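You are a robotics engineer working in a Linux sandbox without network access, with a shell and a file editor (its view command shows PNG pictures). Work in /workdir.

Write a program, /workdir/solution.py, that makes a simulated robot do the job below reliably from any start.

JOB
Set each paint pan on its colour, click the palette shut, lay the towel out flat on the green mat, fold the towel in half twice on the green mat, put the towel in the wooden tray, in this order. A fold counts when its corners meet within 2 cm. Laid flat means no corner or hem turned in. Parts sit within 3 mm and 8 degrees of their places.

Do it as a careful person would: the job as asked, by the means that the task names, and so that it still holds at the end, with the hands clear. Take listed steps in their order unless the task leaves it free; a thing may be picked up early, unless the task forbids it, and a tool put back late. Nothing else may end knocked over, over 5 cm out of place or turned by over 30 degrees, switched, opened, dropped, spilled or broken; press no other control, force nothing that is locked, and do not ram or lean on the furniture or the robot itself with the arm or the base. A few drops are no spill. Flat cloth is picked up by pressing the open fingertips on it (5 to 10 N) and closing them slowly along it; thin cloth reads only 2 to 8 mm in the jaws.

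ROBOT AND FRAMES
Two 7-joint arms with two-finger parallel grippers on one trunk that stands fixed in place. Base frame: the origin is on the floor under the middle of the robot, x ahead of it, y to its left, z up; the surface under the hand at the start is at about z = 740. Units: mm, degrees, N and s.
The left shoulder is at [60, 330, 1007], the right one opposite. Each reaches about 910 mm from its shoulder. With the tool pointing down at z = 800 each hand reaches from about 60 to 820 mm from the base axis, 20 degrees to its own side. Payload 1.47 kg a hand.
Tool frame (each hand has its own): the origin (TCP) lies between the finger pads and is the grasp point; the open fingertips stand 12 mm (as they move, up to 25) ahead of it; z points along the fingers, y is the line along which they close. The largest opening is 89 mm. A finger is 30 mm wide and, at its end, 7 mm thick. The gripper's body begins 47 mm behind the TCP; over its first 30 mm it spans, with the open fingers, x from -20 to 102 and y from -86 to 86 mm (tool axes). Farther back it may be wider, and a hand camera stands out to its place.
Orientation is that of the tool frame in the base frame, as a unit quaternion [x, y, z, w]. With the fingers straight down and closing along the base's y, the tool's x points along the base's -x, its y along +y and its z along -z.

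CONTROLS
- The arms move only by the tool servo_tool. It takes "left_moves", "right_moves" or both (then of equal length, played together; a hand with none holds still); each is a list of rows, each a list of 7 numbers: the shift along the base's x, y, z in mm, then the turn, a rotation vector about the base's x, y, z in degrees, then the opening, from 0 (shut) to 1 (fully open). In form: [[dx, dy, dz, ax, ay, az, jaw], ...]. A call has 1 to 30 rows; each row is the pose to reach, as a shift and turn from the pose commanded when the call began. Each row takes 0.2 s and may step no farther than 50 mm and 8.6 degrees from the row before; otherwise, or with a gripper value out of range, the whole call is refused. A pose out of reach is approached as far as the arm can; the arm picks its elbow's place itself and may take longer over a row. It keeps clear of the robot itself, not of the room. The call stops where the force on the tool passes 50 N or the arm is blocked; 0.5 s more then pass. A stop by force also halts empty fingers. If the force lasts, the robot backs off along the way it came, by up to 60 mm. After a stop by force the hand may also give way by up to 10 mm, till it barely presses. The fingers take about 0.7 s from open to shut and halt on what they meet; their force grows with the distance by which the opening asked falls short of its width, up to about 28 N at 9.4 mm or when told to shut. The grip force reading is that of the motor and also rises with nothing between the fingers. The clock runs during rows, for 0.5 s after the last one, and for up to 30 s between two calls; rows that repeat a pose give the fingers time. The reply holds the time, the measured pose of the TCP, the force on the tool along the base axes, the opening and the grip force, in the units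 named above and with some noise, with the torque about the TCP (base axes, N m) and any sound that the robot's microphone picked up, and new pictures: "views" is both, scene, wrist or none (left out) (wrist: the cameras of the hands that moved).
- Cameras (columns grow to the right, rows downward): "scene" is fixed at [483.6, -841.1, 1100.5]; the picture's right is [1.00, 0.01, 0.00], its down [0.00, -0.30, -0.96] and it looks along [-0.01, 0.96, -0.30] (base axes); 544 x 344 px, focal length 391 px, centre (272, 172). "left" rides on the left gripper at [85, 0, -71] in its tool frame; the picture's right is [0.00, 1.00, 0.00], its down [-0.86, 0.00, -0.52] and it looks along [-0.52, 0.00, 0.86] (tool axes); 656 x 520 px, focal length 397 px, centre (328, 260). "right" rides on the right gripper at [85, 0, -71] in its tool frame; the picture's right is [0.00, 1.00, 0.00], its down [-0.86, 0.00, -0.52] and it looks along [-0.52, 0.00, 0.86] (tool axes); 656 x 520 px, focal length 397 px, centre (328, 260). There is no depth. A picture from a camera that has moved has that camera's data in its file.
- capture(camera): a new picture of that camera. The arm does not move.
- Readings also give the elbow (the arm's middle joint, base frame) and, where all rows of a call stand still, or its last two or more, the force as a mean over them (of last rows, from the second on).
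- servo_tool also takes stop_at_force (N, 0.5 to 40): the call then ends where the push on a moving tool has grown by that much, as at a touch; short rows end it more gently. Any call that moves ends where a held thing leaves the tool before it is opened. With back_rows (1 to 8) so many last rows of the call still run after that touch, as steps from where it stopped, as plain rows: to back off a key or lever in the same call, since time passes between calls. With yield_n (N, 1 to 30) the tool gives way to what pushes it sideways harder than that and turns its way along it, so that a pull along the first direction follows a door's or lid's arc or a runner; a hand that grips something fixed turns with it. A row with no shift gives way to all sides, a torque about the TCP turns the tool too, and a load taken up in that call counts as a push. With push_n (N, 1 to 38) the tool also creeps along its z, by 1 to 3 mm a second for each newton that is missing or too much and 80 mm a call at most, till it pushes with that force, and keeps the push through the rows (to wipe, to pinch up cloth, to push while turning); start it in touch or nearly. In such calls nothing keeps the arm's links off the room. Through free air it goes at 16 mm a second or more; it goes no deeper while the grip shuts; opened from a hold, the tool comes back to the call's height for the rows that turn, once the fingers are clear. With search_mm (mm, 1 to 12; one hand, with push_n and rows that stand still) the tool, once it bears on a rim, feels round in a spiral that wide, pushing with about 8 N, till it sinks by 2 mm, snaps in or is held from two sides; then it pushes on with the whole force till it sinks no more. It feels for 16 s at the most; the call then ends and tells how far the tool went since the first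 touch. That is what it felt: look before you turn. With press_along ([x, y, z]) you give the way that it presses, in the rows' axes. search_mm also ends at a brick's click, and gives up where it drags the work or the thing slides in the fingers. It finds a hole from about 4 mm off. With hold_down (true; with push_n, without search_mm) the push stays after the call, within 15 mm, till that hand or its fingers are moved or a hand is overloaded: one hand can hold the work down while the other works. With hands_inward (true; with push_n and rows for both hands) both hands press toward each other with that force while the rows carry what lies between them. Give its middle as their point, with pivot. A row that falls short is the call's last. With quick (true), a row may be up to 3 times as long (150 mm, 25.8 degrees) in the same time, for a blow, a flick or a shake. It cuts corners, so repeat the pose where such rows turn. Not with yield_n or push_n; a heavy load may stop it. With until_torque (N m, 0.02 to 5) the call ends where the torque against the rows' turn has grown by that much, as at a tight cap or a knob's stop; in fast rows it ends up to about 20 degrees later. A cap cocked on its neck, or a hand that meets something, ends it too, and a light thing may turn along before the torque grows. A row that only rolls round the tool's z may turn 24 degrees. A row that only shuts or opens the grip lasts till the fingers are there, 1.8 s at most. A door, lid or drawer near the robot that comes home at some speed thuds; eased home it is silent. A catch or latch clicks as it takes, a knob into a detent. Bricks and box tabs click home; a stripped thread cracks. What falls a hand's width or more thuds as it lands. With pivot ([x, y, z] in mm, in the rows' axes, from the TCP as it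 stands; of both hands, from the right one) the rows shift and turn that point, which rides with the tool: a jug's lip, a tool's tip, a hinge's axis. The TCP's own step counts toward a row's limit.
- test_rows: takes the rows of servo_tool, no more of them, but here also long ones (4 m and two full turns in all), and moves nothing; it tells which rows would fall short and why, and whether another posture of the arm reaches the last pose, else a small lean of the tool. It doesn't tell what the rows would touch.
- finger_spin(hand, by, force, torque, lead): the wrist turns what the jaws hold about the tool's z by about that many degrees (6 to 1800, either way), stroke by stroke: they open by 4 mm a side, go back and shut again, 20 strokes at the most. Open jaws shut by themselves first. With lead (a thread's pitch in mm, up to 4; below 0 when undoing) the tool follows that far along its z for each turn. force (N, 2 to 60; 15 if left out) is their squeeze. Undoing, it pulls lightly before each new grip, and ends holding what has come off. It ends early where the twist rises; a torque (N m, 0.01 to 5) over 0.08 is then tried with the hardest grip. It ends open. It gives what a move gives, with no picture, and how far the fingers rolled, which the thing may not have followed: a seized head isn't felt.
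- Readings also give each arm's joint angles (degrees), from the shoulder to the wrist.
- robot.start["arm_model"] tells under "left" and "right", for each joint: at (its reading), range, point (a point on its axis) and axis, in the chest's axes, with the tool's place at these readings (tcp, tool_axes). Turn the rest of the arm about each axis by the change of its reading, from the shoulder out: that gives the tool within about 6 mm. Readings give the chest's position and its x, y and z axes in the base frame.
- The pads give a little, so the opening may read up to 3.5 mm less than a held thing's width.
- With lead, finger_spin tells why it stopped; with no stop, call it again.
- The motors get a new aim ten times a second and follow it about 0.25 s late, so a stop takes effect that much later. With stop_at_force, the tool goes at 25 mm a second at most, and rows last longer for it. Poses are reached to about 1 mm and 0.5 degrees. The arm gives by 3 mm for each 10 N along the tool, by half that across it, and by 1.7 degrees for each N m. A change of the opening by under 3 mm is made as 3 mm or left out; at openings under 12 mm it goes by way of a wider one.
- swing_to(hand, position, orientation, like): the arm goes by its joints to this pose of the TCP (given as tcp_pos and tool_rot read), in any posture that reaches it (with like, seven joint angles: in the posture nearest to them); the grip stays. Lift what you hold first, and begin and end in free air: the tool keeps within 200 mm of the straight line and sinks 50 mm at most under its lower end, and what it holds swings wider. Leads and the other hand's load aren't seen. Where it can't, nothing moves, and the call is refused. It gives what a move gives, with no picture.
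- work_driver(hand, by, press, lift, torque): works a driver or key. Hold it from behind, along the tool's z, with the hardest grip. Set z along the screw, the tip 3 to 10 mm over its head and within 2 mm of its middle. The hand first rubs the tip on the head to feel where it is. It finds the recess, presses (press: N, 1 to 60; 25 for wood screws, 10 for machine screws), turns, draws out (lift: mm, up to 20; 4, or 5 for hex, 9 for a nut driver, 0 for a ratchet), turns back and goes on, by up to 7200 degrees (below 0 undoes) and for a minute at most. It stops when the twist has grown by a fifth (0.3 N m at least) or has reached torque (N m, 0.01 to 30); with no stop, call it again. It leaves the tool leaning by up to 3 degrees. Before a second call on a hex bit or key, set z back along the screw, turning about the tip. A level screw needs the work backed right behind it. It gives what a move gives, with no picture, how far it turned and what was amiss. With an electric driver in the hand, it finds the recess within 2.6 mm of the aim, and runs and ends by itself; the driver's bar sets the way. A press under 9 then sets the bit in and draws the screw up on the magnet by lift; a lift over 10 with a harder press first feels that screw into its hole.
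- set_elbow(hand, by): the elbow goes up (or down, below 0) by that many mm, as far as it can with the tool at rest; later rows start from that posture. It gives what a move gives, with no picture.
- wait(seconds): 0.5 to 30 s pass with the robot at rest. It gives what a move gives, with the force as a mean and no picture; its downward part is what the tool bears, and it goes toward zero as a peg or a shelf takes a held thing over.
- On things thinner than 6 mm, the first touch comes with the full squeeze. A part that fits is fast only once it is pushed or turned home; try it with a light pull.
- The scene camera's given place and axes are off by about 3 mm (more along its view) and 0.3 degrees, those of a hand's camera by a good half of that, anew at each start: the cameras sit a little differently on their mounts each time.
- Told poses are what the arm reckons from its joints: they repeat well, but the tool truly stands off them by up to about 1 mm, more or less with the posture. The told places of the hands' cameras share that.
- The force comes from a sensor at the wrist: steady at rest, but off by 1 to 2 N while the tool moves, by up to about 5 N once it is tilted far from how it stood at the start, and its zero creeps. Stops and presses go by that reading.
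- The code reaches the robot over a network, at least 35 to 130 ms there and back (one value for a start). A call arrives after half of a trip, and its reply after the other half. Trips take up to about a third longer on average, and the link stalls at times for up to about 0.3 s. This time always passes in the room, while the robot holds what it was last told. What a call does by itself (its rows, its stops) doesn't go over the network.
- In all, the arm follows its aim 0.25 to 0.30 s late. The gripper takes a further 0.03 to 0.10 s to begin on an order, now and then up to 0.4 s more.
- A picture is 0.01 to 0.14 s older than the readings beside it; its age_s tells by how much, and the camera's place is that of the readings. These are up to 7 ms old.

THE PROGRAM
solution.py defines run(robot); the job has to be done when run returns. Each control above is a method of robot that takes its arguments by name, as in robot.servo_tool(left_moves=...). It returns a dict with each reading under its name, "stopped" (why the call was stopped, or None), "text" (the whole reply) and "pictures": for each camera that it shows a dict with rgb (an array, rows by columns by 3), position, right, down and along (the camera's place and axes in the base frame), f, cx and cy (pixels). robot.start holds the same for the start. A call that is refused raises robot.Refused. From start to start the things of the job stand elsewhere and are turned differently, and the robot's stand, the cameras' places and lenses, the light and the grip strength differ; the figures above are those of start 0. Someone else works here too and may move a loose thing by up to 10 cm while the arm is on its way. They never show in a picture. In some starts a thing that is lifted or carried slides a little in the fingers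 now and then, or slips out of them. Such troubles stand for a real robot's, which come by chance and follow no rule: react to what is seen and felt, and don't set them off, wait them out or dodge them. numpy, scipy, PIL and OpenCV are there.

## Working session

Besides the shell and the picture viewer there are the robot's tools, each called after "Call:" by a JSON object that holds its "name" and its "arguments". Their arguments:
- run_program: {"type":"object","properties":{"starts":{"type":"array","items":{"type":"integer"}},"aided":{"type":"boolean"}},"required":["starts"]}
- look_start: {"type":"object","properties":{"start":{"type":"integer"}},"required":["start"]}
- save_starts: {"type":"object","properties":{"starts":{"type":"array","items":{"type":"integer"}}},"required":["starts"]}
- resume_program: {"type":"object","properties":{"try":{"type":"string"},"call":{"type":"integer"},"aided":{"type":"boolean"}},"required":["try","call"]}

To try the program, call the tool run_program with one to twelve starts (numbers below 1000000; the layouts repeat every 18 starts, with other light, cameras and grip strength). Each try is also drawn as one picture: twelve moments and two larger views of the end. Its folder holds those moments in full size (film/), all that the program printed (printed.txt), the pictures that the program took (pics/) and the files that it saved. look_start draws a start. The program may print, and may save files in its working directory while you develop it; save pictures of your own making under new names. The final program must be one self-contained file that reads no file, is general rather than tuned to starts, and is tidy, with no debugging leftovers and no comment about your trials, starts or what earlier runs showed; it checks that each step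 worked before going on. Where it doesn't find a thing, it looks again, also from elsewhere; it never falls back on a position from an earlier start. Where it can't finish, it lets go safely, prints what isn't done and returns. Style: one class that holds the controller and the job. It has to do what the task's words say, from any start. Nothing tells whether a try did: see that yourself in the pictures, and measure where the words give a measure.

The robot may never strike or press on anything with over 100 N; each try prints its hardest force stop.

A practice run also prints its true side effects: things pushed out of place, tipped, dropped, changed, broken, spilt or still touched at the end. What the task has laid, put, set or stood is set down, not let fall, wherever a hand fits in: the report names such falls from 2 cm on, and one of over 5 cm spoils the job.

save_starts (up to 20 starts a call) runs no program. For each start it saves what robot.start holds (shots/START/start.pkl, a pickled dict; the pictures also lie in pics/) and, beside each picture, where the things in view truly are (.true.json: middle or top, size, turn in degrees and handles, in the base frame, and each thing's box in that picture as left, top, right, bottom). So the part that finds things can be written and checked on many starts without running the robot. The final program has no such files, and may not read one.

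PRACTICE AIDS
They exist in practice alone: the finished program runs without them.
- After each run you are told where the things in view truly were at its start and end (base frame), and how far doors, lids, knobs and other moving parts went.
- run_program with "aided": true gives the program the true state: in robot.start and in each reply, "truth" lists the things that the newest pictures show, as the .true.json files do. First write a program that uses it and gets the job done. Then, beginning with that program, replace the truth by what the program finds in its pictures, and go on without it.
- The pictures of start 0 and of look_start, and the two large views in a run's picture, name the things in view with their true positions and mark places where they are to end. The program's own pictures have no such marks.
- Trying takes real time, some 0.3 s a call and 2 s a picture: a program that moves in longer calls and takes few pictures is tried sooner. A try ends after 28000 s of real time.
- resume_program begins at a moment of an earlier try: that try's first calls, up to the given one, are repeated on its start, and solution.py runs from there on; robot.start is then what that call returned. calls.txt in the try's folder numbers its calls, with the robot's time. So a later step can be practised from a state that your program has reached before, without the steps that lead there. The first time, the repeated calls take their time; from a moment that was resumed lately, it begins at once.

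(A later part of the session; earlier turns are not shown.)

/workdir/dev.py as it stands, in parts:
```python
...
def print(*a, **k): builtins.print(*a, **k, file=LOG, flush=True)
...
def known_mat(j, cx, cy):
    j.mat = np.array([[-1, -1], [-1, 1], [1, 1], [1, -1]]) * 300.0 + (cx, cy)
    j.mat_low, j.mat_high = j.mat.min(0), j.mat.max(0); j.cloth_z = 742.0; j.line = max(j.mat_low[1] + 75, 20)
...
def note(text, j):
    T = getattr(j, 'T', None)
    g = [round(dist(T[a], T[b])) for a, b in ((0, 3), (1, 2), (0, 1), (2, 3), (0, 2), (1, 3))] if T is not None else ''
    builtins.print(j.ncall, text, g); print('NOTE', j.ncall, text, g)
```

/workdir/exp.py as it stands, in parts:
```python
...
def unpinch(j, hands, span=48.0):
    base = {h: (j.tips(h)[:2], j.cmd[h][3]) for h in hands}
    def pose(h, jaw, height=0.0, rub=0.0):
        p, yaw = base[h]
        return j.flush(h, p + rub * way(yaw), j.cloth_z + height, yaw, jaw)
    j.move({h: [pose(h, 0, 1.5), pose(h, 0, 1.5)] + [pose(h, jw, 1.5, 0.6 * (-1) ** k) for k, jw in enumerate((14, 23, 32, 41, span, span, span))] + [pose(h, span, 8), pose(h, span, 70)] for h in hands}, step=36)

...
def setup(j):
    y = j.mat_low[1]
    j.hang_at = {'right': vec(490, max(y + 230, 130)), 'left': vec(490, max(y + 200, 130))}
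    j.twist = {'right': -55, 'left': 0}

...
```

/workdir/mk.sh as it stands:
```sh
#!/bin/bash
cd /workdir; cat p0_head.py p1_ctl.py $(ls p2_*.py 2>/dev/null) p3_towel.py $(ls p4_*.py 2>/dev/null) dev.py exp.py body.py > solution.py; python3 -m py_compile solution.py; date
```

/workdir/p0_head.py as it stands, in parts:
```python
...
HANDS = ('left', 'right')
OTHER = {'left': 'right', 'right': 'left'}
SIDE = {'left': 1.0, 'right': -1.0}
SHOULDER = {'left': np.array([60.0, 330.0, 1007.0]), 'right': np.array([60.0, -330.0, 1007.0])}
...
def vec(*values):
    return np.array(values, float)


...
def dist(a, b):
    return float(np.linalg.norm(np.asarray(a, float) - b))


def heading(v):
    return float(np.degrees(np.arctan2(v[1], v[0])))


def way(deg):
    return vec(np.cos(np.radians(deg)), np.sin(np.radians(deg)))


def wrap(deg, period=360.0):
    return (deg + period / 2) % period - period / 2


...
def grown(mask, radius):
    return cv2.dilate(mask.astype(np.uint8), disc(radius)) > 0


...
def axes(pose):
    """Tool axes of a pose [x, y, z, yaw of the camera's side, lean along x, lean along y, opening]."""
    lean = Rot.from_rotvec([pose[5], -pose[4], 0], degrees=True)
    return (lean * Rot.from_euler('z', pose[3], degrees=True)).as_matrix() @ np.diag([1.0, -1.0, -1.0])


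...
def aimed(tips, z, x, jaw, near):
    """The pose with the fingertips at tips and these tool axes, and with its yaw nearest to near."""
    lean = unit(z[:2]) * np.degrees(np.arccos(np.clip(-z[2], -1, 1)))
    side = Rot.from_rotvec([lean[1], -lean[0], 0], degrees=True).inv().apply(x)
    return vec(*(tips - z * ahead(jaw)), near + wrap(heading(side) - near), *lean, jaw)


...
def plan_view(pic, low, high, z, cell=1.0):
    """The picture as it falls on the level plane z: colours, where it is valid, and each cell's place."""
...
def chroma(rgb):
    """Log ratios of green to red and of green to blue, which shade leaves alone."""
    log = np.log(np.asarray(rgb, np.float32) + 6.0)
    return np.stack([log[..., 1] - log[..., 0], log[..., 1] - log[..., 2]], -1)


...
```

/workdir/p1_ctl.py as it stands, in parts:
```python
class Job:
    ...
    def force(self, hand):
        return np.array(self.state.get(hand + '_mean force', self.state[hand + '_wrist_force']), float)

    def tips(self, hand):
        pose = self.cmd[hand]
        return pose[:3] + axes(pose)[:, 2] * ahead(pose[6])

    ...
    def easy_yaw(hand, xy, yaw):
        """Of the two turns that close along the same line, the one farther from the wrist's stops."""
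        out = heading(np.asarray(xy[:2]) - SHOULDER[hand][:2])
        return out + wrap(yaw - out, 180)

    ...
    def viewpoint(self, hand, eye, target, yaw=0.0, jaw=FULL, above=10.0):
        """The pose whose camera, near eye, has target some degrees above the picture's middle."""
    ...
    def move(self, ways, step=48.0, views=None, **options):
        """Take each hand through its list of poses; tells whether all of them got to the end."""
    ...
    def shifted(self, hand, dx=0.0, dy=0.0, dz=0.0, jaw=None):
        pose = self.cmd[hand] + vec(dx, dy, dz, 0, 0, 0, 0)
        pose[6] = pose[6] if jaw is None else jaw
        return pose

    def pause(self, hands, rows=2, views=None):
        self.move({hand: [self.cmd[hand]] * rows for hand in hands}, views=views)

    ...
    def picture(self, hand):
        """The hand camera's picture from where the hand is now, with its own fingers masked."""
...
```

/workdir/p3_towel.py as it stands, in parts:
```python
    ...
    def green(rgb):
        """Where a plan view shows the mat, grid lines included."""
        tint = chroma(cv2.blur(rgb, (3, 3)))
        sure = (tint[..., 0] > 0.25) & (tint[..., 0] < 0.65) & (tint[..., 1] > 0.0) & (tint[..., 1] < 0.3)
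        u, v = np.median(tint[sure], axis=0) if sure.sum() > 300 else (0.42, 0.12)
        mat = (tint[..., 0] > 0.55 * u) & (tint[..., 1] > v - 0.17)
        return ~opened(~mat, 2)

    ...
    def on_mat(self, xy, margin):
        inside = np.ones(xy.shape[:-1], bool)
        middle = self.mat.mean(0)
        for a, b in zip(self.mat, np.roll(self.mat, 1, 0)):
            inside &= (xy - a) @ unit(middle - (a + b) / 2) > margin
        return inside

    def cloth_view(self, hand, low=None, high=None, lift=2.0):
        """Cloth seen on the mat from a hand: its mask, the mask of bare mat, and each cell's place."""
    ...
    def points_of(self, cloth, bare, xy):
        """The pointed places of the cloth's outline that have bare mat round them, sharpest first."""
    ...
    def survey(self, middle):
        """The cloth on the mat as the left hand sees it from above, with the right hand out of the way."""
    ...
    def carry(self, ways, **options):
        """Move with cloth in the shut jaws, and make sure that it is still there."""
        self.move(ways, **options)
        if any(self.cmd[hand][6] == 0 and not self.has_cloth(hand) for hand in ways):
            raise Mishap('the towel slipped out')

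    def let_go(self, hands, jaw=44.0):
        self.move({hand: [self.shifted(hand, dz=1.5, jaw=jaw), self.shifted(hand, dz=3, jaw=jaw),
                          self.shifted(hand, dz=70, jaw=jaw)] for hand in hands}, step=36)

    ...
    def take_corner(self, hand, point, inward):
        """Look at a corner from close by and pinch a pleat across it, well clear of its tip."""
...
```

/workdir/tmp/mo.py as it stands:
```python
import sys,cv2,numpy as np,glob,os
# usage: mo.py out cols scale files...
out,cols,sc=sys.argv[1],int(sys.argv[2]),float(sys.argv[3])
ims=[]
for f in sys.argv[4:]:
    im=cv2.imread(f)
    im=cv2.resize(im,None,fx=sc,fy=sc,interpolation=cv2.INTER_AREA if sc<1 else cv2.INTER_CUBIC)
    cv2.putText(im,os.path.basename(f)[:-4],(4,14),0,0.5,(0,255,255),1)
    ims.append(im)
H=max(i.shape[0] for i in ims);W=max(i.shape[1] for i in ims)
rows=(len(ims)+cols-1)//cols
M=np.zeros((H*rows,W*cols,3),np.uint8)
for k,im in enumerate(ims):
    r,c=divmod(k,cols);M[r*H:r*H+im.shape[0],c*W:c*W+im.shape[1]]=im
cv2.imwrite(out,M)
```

Call:
{"name": "resume_program", "arguments": {"try": "057_start8", "call": 33, "aided": true}}

```text
start 8: the program ran to its end; ended at 100 s after 7 calls; force stops 0; side effects: none; picture: runs/058_start8/film.png
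truly, at the start (base frame, mm): pocket palette middle [465.0, -260.0, 745.0], turned -90.0 degrees; paint pan middle [522.0, -208.0, 747.0], turned -89.0 degrees; paint pan middle [529.0, -255.0, 747.0], turned 24.0 degrees; paint pan middle [636.0, -307.0, 747.0], turned -73.0 degrees; paint pan middle [706.0, -352.0, 747.0], turned 116.0 degrees; paint pan middle [577.0, -216.0, 747.0], turned 101.0 degrees; paint pan middle [600.0, -167.0, 747.0], turned -162.0 degrees; paint pan middle [585.0, -324.0, 747.0], turned -102.0 degrees; palette lid middle [568.0, -400.0, 750.0], turned 0.0 degrees; towel middle [759.0, -222.0, 757.0], its own corners [[765.0, -195.0, 741.0], [840.0, -308.0, 742.0], [755.0, -219.0, 781.0], [662.0, -131.0, 743.0]], 26% lying open; green mat top [490.0, 155.0, 742.0], turned 90.0 degrees; cloth tray top [318.0, -300.0, 745.0], turned -90.0 degrees; wooden tray middle [318.0, -300.0, 752.0], turned -90.0 degrees
truly, at the end (base frame, mm): pocket palette middle [465.0, -260.0, 745.0], turned -90.0 degrees; paint pan middle [522.0, -208.0, 747.0], turned -89.0 degrees; paint pan middle [529.0, -255.0, 747.0], turned 24.0 degrees; paint pan middle [636.0, -307.0, 747.0], turned -73.0 degrees; paint pan middle [706.0, -352.0, 747.0], turned 116.0 degrees; paint pan middle [577.0, -216.0, 747.0], turned 101.0 degrees; paint pan middle [600.0, -167.0, 747.0], turned -162.0 degrees; paint pan middle [585.0, -324.0, 747.0], turned -102.0 degrees; palette lid middle [568.0, -400.0, 750.0], turned 0.0 degrees; towel middle [551.0, 198.0, 749.0], its own corners [[439.0, 110.0, 763.0], [608.0, 435.0, 765.0], [399.0, 268.0, 743.0], [633.0, -35.0, 754.0]], 53% lying open; green mat top [490.0, 155.0, 742.0], turned 90.0 degrees; cloth tray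 top [318.0, -300.0, 745.0], turned -90.0 degrees; wooden tray middle [318.0, -300.0, 752.0], turned -90.0 degrees
4 SPAN 452 [280, 294, 374, 379, 127, 466]
7 DONE [242, 268, 366, 383, 164, 471]
```

```bash
cd /workdir; cat runs/058_start8/log.txt | cut -c1-200 | sed 's/, /,/g' | grep -v TOWEL; cd runs/058_start8; ls pics/*png | tail -9 | tr '\n' ' '; python3 ../../tmp/mo.py ../../tmp/m.png 3 0.66 $(ls pics/*png | tail -8 | head -6) v*
```

```text
[1 servo t=88.1 +4.0 real 15] l 400.5 350.8 1096.8 89.7 0.1 0.1 1.9 F[-0.1,-0.2,-0.3] g23 q[-61,-38,39,61] r 400.2 10.3 1096.7 -90 0.1 0.1 2.9 F[0.1,0.1,-0.1] g8 q[25,0,19,135]
[2 servo t=89.7 +1.6 real 6] l 300.5 399.9 1056.4 89.5 0.1 0.1 1.9 F[-0.5,0.0,-0.5] g22 q[-57,-52,25,48] r 300.1 -20.4 1056.2 -90 0.1 0.1 2.9 F[-0.5,0.1,-0.3] g8 q[27,-18,20,136]
stretch 420 0.055
[3 servo t=91.0 +1.3 real 4] l 300.1 416.5 1056.9 89.5 0.1 0.1 1.9 F[-0.1,0.0,-0.4] g23 q[-58,-50,24,46] r 300.2 -20.4 1056.2 -90 0.1 0.1 2.9 F[0.4,0.2,-0.1] g8 q[27,-18,20,136]
stretch 436 0.08499999999999999
[4 servo t=91.8 +0.8 real 4] l 300 416.4 1056.8 89.5 0.1 0.1 1.9 F[-0.1,-0.3,-0.5] g23 q[-58,-50,24,46] r 300.2 -20.4 1056.2 -90 0.1 0.1 2.9 F[0.4,0.2,-0.1] g8 q[27,-18,20,136]
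NOTE 4 SPAN 452 [280,294,374,379,127,466]
[5 servo t=95.4 +3.6 real 16] l 601.4 432.2 773.2 89.9 0.2 0.1 1.9 F[-1.1,-0.4,4.1] g23 q[-48,39,42,102] r 600.3 -20.3 771.7 -90 -0.1 0.1 2.9 F[-0.1,0.3,0.4] g8 q[21,43,10,125]
[6 servo t=96.8 +1.4 real 4] l 599.5 432.4 841.5 89.9 0.2 0.1 30.1 F[-0.3,0.2,-0.6] g0 q[-51,31,46,98] r 599.6 -20.7 841.2 -90 0 0.2 29.4 F[0.2,-0.2,-0.1] g0 q[21,37,11,124]
[7 servo t=100.0 +3.2 real 6] l 378.9 220.4 1109.1 -0.5 28.7 -0.1 89 F[1.3,-0.1,0.4] g0 q[-26,-61,30,-8] r 419.9 -345.5 1064.5 0.3 -0.2 0.2 29.4 F[0.1,0.1,-0.1] g0 q[-1,-23,0,-2]
NOTE 7 DONE [242,268,366,383,164,471]
pics/047_scene.png pics/052_left.png pics/052_right.png pics/052_scene.png pics/053_left.png pics/053_right.png pics/053_scene.png pics/055_left.png pics/055_right.png 
```

View /workdir/tmp/m.png

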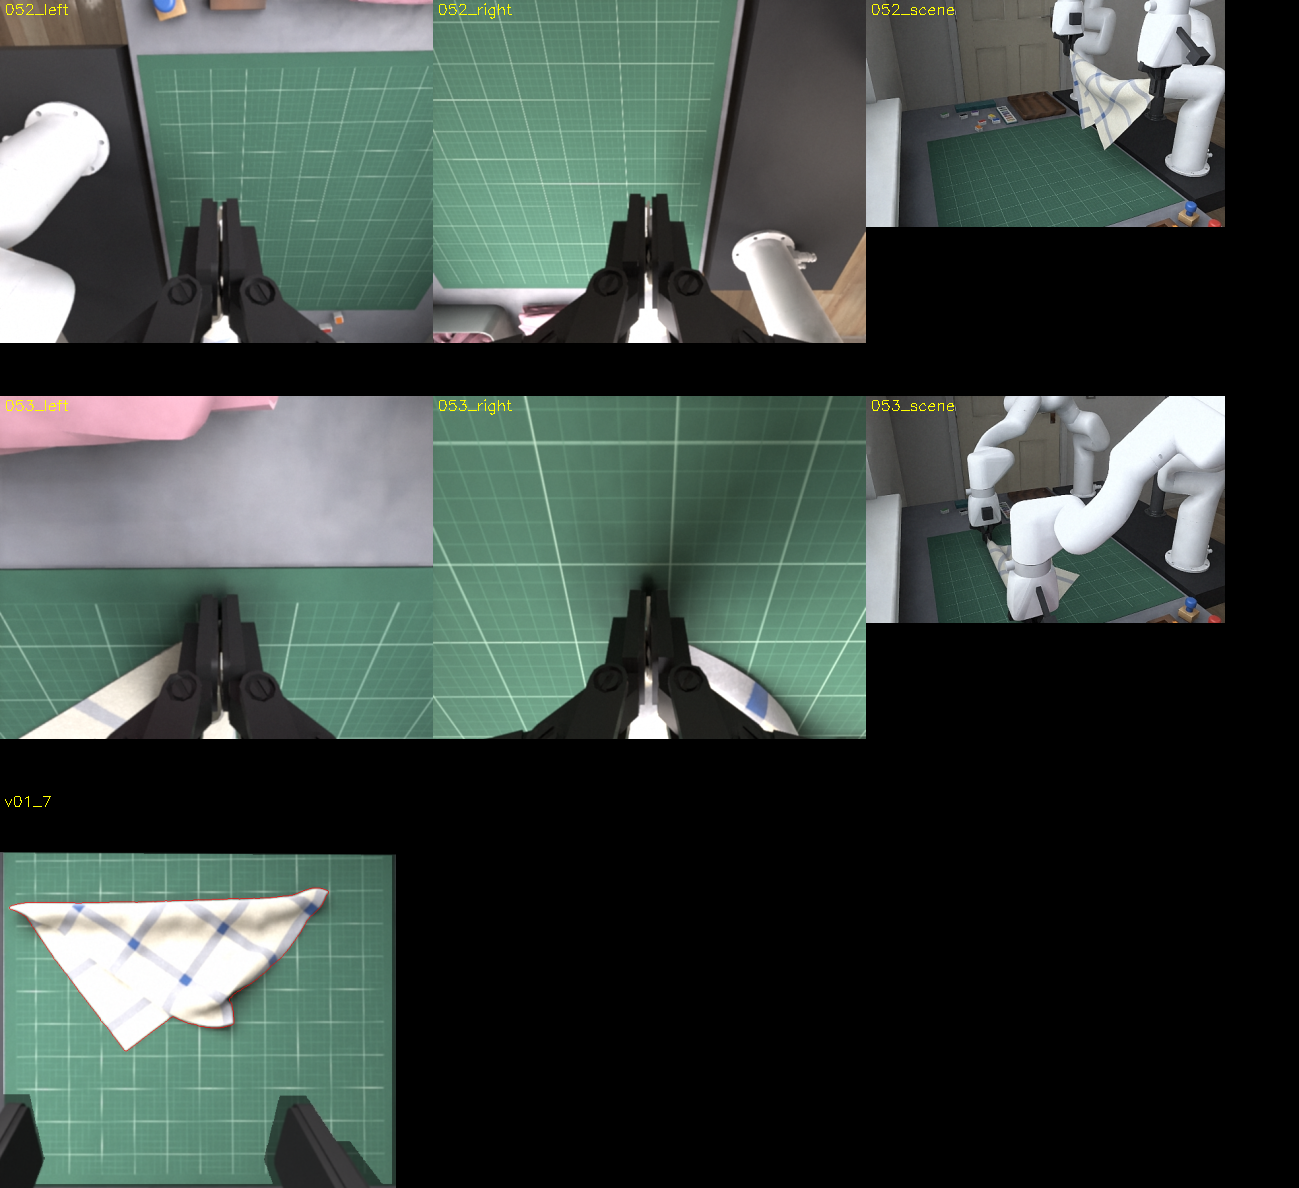

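```bash
cd /workdir; tail -4 runs/058_start8/calls.txt; cat >> exp.py <<'E'

def top_side(j, hand):
    """> 0 if the top half's corner is nearer to the right end of the fold."""
    rgb, seen, xy = plan_view(j.picture(hand), j.mat_low, j.mat_high, j.cloth_z + 6)
    inner = ~grown(j.green(rgb) | ~seen | ~j.on_mat(xy, 5), 6)
    blue = ndimage.gaussian_filter(chroma(rgb)[..., 1], 2.5)
    slope = (ndimage.sobel(blue, 0) + 1j * ndimage.sobel(blue, 1))[inner]
    score = (slope ** 4 / (abs(slope) ** 2 + 1e-9)).sum() / (abs(slope) ** 2).sum()
    print('top side', score, np.degrees(np.angle(score)) / 4)
    return score.imag

def hem_pose(j, hand, point, height, trailing, tilt):
    if j.facing[hand] != 180:
        out = heading(point - SHOULDER[hand][:2])
        return j.pose(hand, point, j.cloth_z + height, out + wrap((90 - 45 * trailing) * -SIDE[hand] + j.facing[hand] - out))
    hem, down = vec(0, -SIDE[hand], 0), vec(trailing * np.sin(np.radians(tilt)), 0, -np.cos(np.radians(tilt)))
    c, s = way(35)
    z = c * down - s * hem
    return aimed(vec(*point, j.cloth_z + height + 8), z, -c * hem - s * down, 0, 90 * SIDE[hand])

def hem_poses(j, x, span, height, trailing, tilt=0):
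    return {hand: hem_pose(j, hand, vec(x, j.line + 165 + SIDE[hand] * span / 2), height, trailing, tilt) for hand in HANDS}

def hem_stretch(j, x, span, trailing):
    while span < 400:
        j.carry({hand: [pose] * 3 for hand, pose in hem_poses(j, x, span, 320, trailing).items()})
        pull = (j.force('right') - j.force('left'))[1] / 2
        print('stretch', span, pull)
        if pull > 0.6:
            return span - min(3 * pull, 8)
        span += 10 if pull > 0.3 else 16
    return span

def hem_lay(j, span, trailing=1):
    end = 490 - 150 * trailing
    path = [(320, 300, 0, 0), (215, 215, 0, 10), (55, 70, 0, 25), (-25, 45, 0, 25), (-25, 30, 0, 25), (8, 7, 12, 25)]
    poses = [hem_poses(j, end + x * trailing, span - 2 * close, h, trailing, tilt) for x, h, close, tilt in path]
    j.carry({hand: [p[hand] for p in poses] for hand in HANDS}, step=[48, 36, 36, 30, 20, 14], views='both')
E
cat > body.py <<'E'

def run(robot):
    j = Job(robot)
    known_mat(j, 490, 155); setup(j)
    j.facing = {'left': 180, 'right': 180}
    try:
        j.let_go(['right'], 30)
        middle = vec(470, j.line + 150)
        j.move({'right': j.viewpoint('right', vec(*middle, j.cloth_z + 420), vec(*middle, j.cloth_z))}, views='wrist')
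        top_side(j, 'right')
        points = j.points_of(*j.cloth_view('right')); print(points)
        held = j.tips('left')[:2]
        points = [p for p in points if p[0][0] < 490]
        j.take_corner('right', *max(points, key=lambda p: dist(p[0], held))[:2])
        j.carry(hem_poses(j, 540, 300, 170, 1), views='both')
        span = hem_stretch(j, 660, 310, 1)
        j.pause(HANDS, 1, views='both')
        note(f'SPAN {span}', j)
        hem_lay(j, span)
        unpinch(j, ['right'])
        loose = j.shifted('left', jaw=16)
        j.move({'left': [loose, loose + vec(-25, 0, 0, 0, 0, 0, 0), loose + vec(-40, 0, 70, 0, 0, 0, 0)]}, step=[20, 15, 40])
        j.survey((480, j.line + 170))
        note('DONE', j)
    except (Unfinished, Mishap) as e:
        builtins.print('UNFINISHED', e)
E
./mk.sh
```

```text
37 91.8 s servo_tool
38 95.4 s servo_tool
39 96.8 s servo_tool
40 100.0 s servo_tool
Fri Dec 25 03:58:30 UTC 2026
```

Call:
{"name": "resume_program", "arguments": {"try": "058_start8", "call": 38, "aided": true}}

```text
start 8: the program ran to its end; ended at 136 s after 15 calls; force stops 0; side effects: none; picture: runs/059_start8/film.png
truly, at the start (base frame, mm): pocket palette middle [465.0, -260.0, 745.0], turned -90.0 degrees; paint pan middle [522.0, -208.0, 747.0], turned -89.0 degrees; paint pan middle [529.0, -255.0, 747.0], turned 24.0 degrees; paint pan middle [636.0, -307.0, 747.0], turned -73.0 degrees; paint pan middle [706.0, -352.0, 747.0], turned 116.0 degrees; paint pan middle [577.0, -216.0, 747.0], turned 101.0 degrees; paint pan middle [600.0, -167.0, 747.0], turned -162.0 degrees; paint pan middle [585.0, -324.0, 747.0], turned -102.0 degrees; palette lid middle [568.0, -400.0, 750.0], turned 0.0 degrees;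 towel middle [759.0, -222.0, 757.0], its own corners [[765.0, -195.0, 741.0], [840.0, -308.0, 742.0], [755.0, -219.0, 781.0], [662.0, -131.0, 743.0]], 26% lying open; green mat top [490.0, 155.0, 742.0], turned 90.0 degrees; cloth tray top [318.0, -300.0, 745.0], turned -90.0 degrees; wooden tray middle [318.0, -300.0, 752.0], turned -90.0 degrees
truly, at the end (base frame, mm): pocket palette middle [465.0, -260.0, 745.0], turned -90.0 degrees; paint pan middle [522.0, -208.0, 747.0], turned -89.0 degrees; paint pan middle [529.0, -255.0, 747.0], turned 24.0 degrees; paint pan middle [636.0, -307.0, 747.0], turned -73.0 degrees; paint pan middle [706.0, -352.0, 747.0], turned 116.0 degrees; paint pan middle [577.0, -216.0, 747.0], turned 101.0 degrees; paint pan middle [600.0, -167.0, 747.0], turned -162.0 degrees; paint pan middle [585.0, -324.0, 747.0], turned -102.0 degrees; palette lid middle [568.0, -400.0, 750.0], turned 0.0 degrees; towel middle [407.0, 143.0, 747.0], its own corners [[316.0, 7.0, 747.0], [269.0, 329.0, 743.0], [549.0, 329.0, 744.0], [500.0, -49.0, 743.0]], 77% lying open; green mat top [490.0, 155.0, 742.0], turned 90.0 degrees; cloth tray top [318.0, -300.0, 745.0], turned -90.0 degrees; wooden tray middle [318.0, -300.0, 752.0], turned -90.0 degrees
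10 SPAN 324.035 [184, 290, 329, 373, 368, 460]
15 DONE [192, 280, 325, 381, 397, 443]
```

```bash
cd /workdir; cat runs/059_start8/log.txt | cut -c1-220 | sed 's/, /,/g' ; cd runs/059_start8; ls pics/*png | tail -14 | tr '\n' ' '; python3 ../../tmp/mo.py ../../tmp/m1.png 3 0.7 v*;  python3 ../../tmp/mo.py ../../tmp/m2.png 3 0.8 $(ls pics/*scene.png | tail -3); python3 ../../tmp/mo.py ../../tmp/m.png 1 1 ../../tmp/m1.png ../../tmp/m2.png
```

```text
[1 servo t=96.8 +1.4 real 5] r 599.5 -20 841.2 -90 0 0.2 29.4 F[0.0,0.0,-0.1] g0 q[21,37,11,124]
[2 servo t=100.0 +3.2 real 9] r 416 169.8 1065.4 0 21.3 0.3 88.3 F[-0.1,0.1,0.2] g0 q[38,19,28,71]
    TOWEL [[439,111,764],[601,441,776],[399,269,743],[635,-30,756]] 0.51 786.0 [242,267,368,381,164,473]
top side (-0.2242338-0.18892442j) -34.971188
[(array([642.,-33.]),array([-0.46859533, 0.88341294]),np.float64(70.90529553569596)),(array([623.,443.]),array([-0.75000323,-0.66143417]),np.float64(70.282822869381)),(array([399.,271.]),array([ 0.98944146,-
[3 servo t=102.2 +2.2 real 7] r 457.6 131.4 854.5 -38.4 0.3 0.1 45.4 F[0.7,-0.1,-0.2] g0 q[32,34,21,96]
    TOWEL [[439,111,764],[601,441,775],[399,269,743],[635,-30,756]] 0.51 786.0 [242,267,368,381,164,473]
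corner right [439. 108.] [0.62 0.78] [(array([430.,115.]),array([0.80187111,0.59749705]),np.float64(97.7847970356605))]
[4 servo t=104.4 +2.2 real 7] r 465.7 142.3 767.2 -53.1 0.4 0.2 46.1 F[-0.2,-0.6,4.3] g0 q[35,44,17,112]
[5 servo t=106.6 +2.2 real 8] r 465.9 143.2 768.4 -53.1 0.3 0.4 3.5 F[0.5,-0.9,6.1] g4 q[35,44,17,112]
[6 servo t=108.2 +1.6 real 5] r 464.6 141.8 793.8 -53 -0.1 0.1 2.9 F[0.1,-0.3,0.0] g3 q[35,42,18,111]
PINCH 46 [('right',2.9)]
[7 servo t=110.8 +2.6 real 12] l 538.8 320.7 938.7 90.1 -0.3 34.8 1.9 F[0.9,-0.5,0.5] g23 q[-27,14,46,127] r 539.2 36 936.5 -45 0.3 0 2.9 F[0.4,0.3,-0.1] g3 q[22,28,19,88]
    TOWEL [[534,24,888],[539,327,946],[410,279,743],[603,-51,743]] 0.32 946.0 [177,245,309,382,318,434]
[8 servo t=112.8 +2.0 real 8] l 659.4 326.3 1088.3 90 -0.4 34.8 1.9 F[1.1,-0.2,1.1] g23 q[-6,36,38,109] r 654 27.5 1085.3 -44.8 13 8 2.9 F[0.1,-0.0,0.5] g3 q[22,37,17,80]
stretch 310 0.12
[9 servo t=114.0 +1.2 real 4] l 659.4 334 1088.4 90 -0.4 34.8 1.9 F[0.6,-0.9,0.4] g23 q[-8,35,38,108] r 654.1 20.3 1085.8 -44.8 12.2 7.3 2.9 F[-0.1,0.4,0.1] g3 q[22,37,16,79]
stretch 326 0.655
[10 servo t=114.9 +0.9 real 5] l 659.4 334 1088.3 90 -0.4 34.8 1.9 F[0.5,-0.9,0.5] g23 q[-8,35,38,108] r 654.1 20.4 1085.8 -44.8 12.2 7.3 2.9 F[-0.0,0.6,0.1] g3 q[22,37,16,79]
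    TOWEL [[662,17,1035],[659,340,1096],[671,307,808],[644,-60,869]] 0.15 1096.0 [184,290,329,373,368,460]
NOTE 10 SPAN 324.035 [184,290,329,373,368,460]
[11 servo t=121.1 +6.2 real 29] l 338.7 320.9 774 97.9 21.6 36.1 1.9 F[1.2,-0.7,2.3] g23 q[131,43,-80,133] r 346.9 36.4 773.5 -44.9 0.1 0.1 2.9 F[-0.1,-0.3,1.0] g2 q[29,19,22,106]
    TOWEL [[336,19,755],[336,327,780],[559,320,744],[507,-49,743]] 0.71 780.0 [184,226,309,373,375,415]
[12 servo t=124.5 +3.4 real 13] r 347.5 35.8 835.3 -44.8 0.3 0.2 48 F[0.0,-0.3,-0.2] g0 q[27,11,25,102]
[13 servo t=126.3 +1.8 real 5] l 298.3 320.9 843.5 97.8 21.8 35.7 16 F[1.6,-0.4,1.2] g0 q[171,57,-112,125]
[14 servo t=130.1 +3.8 real 6] l 377.5 188.9 1106.9 -0 28.1 0 89 F[1.0,-0.2,0.6] g0 q[153,62,-145,-4] r 419.1 -344.5 1063 -0.1 0.2 0.2 48 F[0.2,-0.1,-0.1] g0 q[8,-23,-8,1]
    TOWEL [[316,7,747],[269,329,743],[549,329,744],[500,-49,743]] 0.77 782.0 [192,280,325,381,397,443]
[15 swing t=135.7 +5.6 real 5] l 377 188.7 1107 -0 28 0.2 89 F[0.9,0.1,0.6] g0 q[18,-46,9,28]
NOTE 15 DONE [192,280,325,381,397,443]
pics/056_scene.png pics/058_right.png pics/059_right.png pics/065_left.png pics/065_right.png pics/065_scene.png pics/068_left.png pics/068_right.png pics/068_scene.png pics/069_left.png pics/069_right.png pics/069_scene.png pics/072_left.png pics/072_right.png 
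```

View /workdir/tmp/m.png

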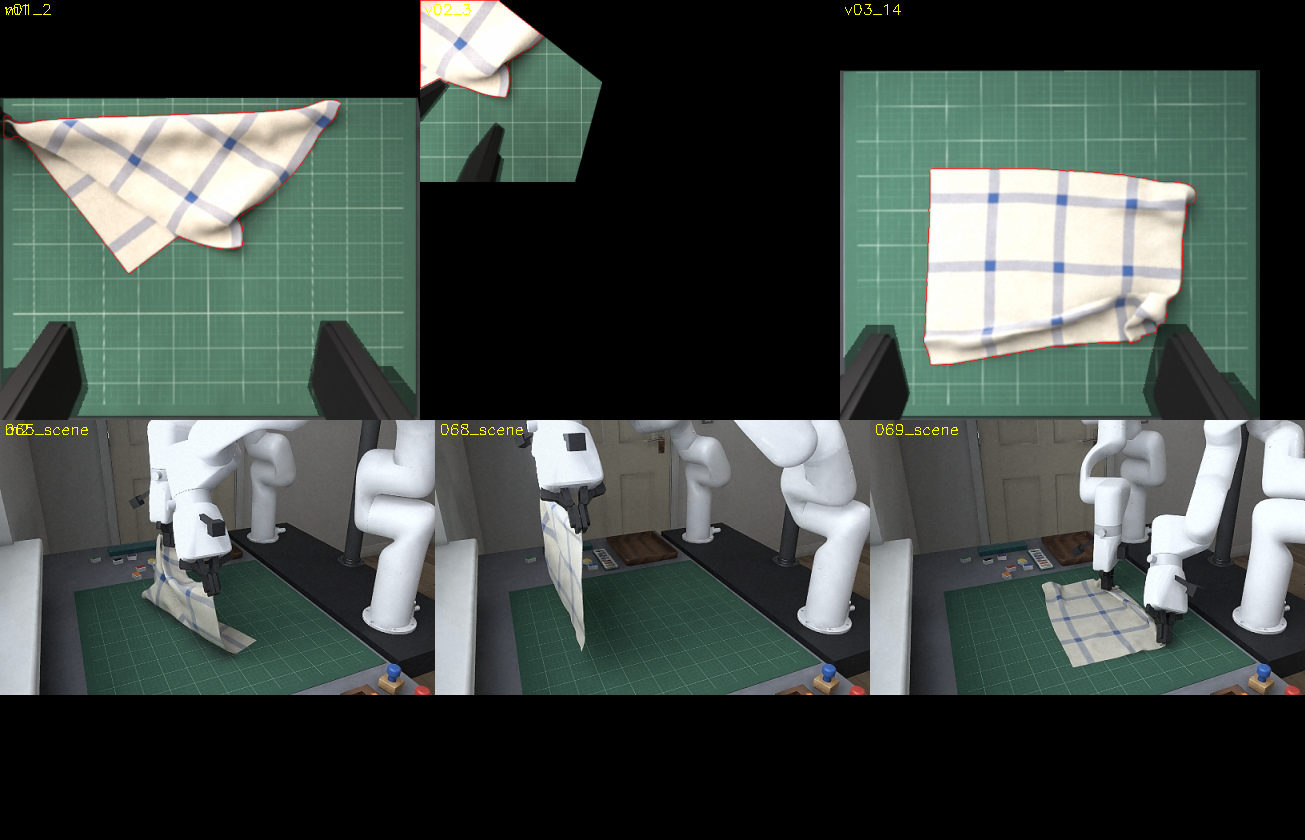

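```bash
cd /workdir; tail -2 runs/059_start8/calls.txt; cat >> exp.py <<'E'

def iron(j, hand, anchor, a, b, press=2.5):
    other = OTHER[hand]
    yaw = {hand: j.easy_yaw(hand, b, heading(b - a) + 90), other: j.easy_yaw(other, anchor, heading(b - a) + 90)}
    yaw = {h: SIDE[h] * 90 + wrap(y - 90, 180) for h, y in yaw.items()}
    level = {h: j.cloth_z for h in HANDS}
    def pose(h, p, height=0.0):
        pose = j.pose(h, p, level[h] + height, yaw[h], 0)
        pose[2] += abs(axes(pose)[2, :2]) @ (15, 7)
        return pose
    j.move({h: [pose(h, p, 70), pose(h, p, 14), pose(h, p, 5)] + [pose(h, p)] * 3 for h, p in ((hand, a), (other, anchor))}, step=[48] + [30] * 5)
    level[hand] -= np.clip(0.3 * (press - j.force(hand)[2]), -6, 4)
    level[other] -= np.clip(0.3 * (10 - j.force(other)[2]), -6, 5)
    j.move({hand: [pose(hand, a), pose(hand, (a + b) / 2)], other: [pose(other, anchor)] * 2}, step=16)
    j.move({hand: [pose(hand, b), pose(hand, b), pose(hand, b, 45)]}, step=[16, 16, 30])
    j.move({other: pose(other, anchor, 50)})
E
cat > body.py <<'E'

def run(robot):
    j = Job(robot)
    known_mat(j, 490, 155); setup(j)
    try:
        iron(j, 'right', vec(480, 260), vec(410, 70), vec(240, -75))
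        j.survey((480, j.line + 170))
        note('ONE', j)
        iron(j, 'right', vec(340, 240), vec(450, 30), vec(560, -85))
        j.survey((480, j.line + 170))
        note('DONE', j)
    except (Unfinished, Mishap) as e:
        builtins.print('UNFINISHED', e)
E
./mk.sh
```

```text
52 130.1 s servo_tool
53 135.7 s swing_to
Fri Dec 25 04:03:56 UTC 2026
```

Call:
{"name": "resume_program", "arguments": {"try": "059_start8", "call": 53, "aided": true}}

```text
start 8: the program ran to its end; ended at 165 s after 10 calls; force stops 0; side effects: none; picture: runs/060_start8/film.png
truly, at the start (base frame, mm): pocket palette middle [465.0, -260.0, 745.0], turned -90.0 degrees; paint pan middle [522.0, -208.0, 747.0], turned -89.0 degrees; paint pan middle [529.0, -255.0, 747.0], turned 24.0 degrees; paint pan middle [636.0, -307.0, 747.0], turned -73.0 degrees; paint pan middle [706.0, -352.0, 747.0], turned 116.0 degrees; paint pan middle [577.0, -216.0, 747.0], turned 101.0 degrees; paint pan middle [600.0, -167.0, 747.0], turned -162.0 degrees; paint pan middle [585.0, -324.0, 747.0], turned -102.0 degrees; palette lid middle [568.0, -400.0, 750.0], turned 0.0 degrees; towel middle [759.0, -222.0, 757.0], its own corners [[765.0, -195.0, 741.0], [840.0, -308.0, 742.0], [755.0, -219.0, 781.0], [662.0, -131.0, 743.0]], 26% lying open; green mat top [490.0, 155.0, 742.0], turned 90.0 degrees; cloth tray top [318.0, -300.0, 745.0], turned -90.0 degrees; wooden tray middle [318.0, -300.0, 752.0], turned -90.0 degrees
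truly, at the end (base frame, mm): pocket palette middle [465.0, -260.0, 745.0], turned -90.0 degrees; paint pan middle [522.0, -208.0, 747.0], turned -89.0 degrees; paint pan middle [529.0, -255.0, 747.0], turned 24.0 degrees; paint pan middle [636.0, -307.0, 747.0], turned -73.0 degrees; paint pan middle [706.0, -352.0, 747.0], turned 116.0 degrees; paint pan middle [577.0, -216.0, 747.0], turned 101.0 degrees; paint pan middle [600.0, -167.0, 747.0], turned -162.0 degrees; paint pan middle [585.0, -324.0, 747.0], turned -102.0 degrees; palette lid middle [568.0, -400.0, 750.0], turned 0.0 degrees; towel middle [481.0, 16.0, 755.0], its own corners [[408.0, 2.0, 744.0], [393.0, 115.0, 753.0], [499.0, 197.0, 744.0], [582.0, -135.0, 743.0]], 36% lying open; green mat top [490.0, 155.0, 742.0], turned 90.0 degrees; cloth tray top [318.0, -300.0, 745.0], turned -90.0 degrees; wooden tray middle [318.0, -300.0, 752.0], turned -90.0 degrees
5 ONE [194, 282, 300, 376, 407, 412]
10 DONE [221, 134, 114, 342, 215, 314]
```

```bash
cd /workdir; cat runs/060_start8/log.txt | cut -c1-220 | sed 's/, /,/g' ; cd runs/060_start8; python3 ../../tmp/mo.py ../../tmp/m.png 3 0.8 v*
```

```text
[1 servo t=139.9 +5.2 real 8] l 480 260.3 767.8 130.3 0.2 -0.2 0 F[-1.0,0.2,4.1] g19 q[-11,14,19,146] r 410.6 70.8 767.5 -49.2 -0.1 0.3 0 F[0.1,-0.4,3.1] g18 q[31,30,18,107]
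[2 servo t=142.1 +2.2 real 8] l 480.3 259.5 767.8 130.2 0.2 -0.2 0 F[-1.8,-0.6,7.5] g19 q[-11,14,19,146] r 325.7 -1.2 768.2 -49.1 0.1 0.3 0 F[2.3,2.7,3.6] g19 q[29,13,21,107]
[3 servo t=144.7 +2.6 real 9] r 239.5 -74.8 811.5 -49.2 -0.1 0 0 F[0.7,0.1,0.2] g19 q[31,-14,24,96]
[4 servo t=145.7 +1.0 real 2] l 479.5 259.8 814.3 130.3 0.2 -0.2 0 F[-0.7,0.1,-0.4] g19 q[-12,6,21,142]
[5 servo t=150.3 +4.6 real 5] l 378.3 190.5 1109.2 0 28.4 0.1 89 F[0.8,-0.3,0.5] g0 q[17,-46,10,27] r 420 -345.1 1064.2 0 -0.2 0.1 30.7 F[0.2,0.0,0.1] g0 q[21,-24,-19,5]
    TOWEL [[280,22,743],[269,322,743],[551,325,745],[463,-41,743]] 0.8 769.0 [194,282,300,376,407,412]
NOTE 5 ONE [194,282,300,376,407,412]
[6 servo t=155.7 +5.4 real 6] l 340.3 240 767.6 43.4 0 -0.1 0 F[-0.5,-0.6,3.9] g18 q[4,-6,14,58] r 450.3 31.1 768 -136.2 0.2 0.3 0 F[-0.3,-0.4,3.8] g19 q[54,29,-12,171]
[7 servo t=157.5 +1.8 real 5] l 340.9 239.5 767.6 43.4 0.3 -0.1 0 F[0.6,-1.6,4.0] g19 q[4,-6,14,58] r 504.3 -25.2 767.9 -136.1 0 0.5 0 F[-1.9,3.1,4.4] g19 q[47,30,-13,162]
[8 servo t=159.7 +2.2 real 9] r 550.8 -71 807.9 -135.6 -0.8 1.3 0 F[-9.6,17.1,-2.2] g19 q[40,28,-14,154]
[9 servo t=160.7 +1.0 real 5] l 345.7 233.8 818.2 42.6 1.4 -0.9 0 F[9.4,-16.8,-0.7] g19 q[6,-17,12,55]
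[10 servo t=165.3 +4.6 real 10] l 378.7 190 1109.3 0 28.4 0.1 89 F[0.9,0.3,0.7] g0 q[16,-46,11,26] r 419.8 -344.7 1065 0.3 -0.1 -0.2 30.7 F[0.2,0.0,-0.3] g0 q[31,-26,-26,8]
    TOWEL [[408,2,744],[393,115,753],[499,197,744],[582,-135,743]] 0.36 787.0 [221,134,114,342,215,314]
NOTE 10 DONE [221,134,114,342,215,314]
```

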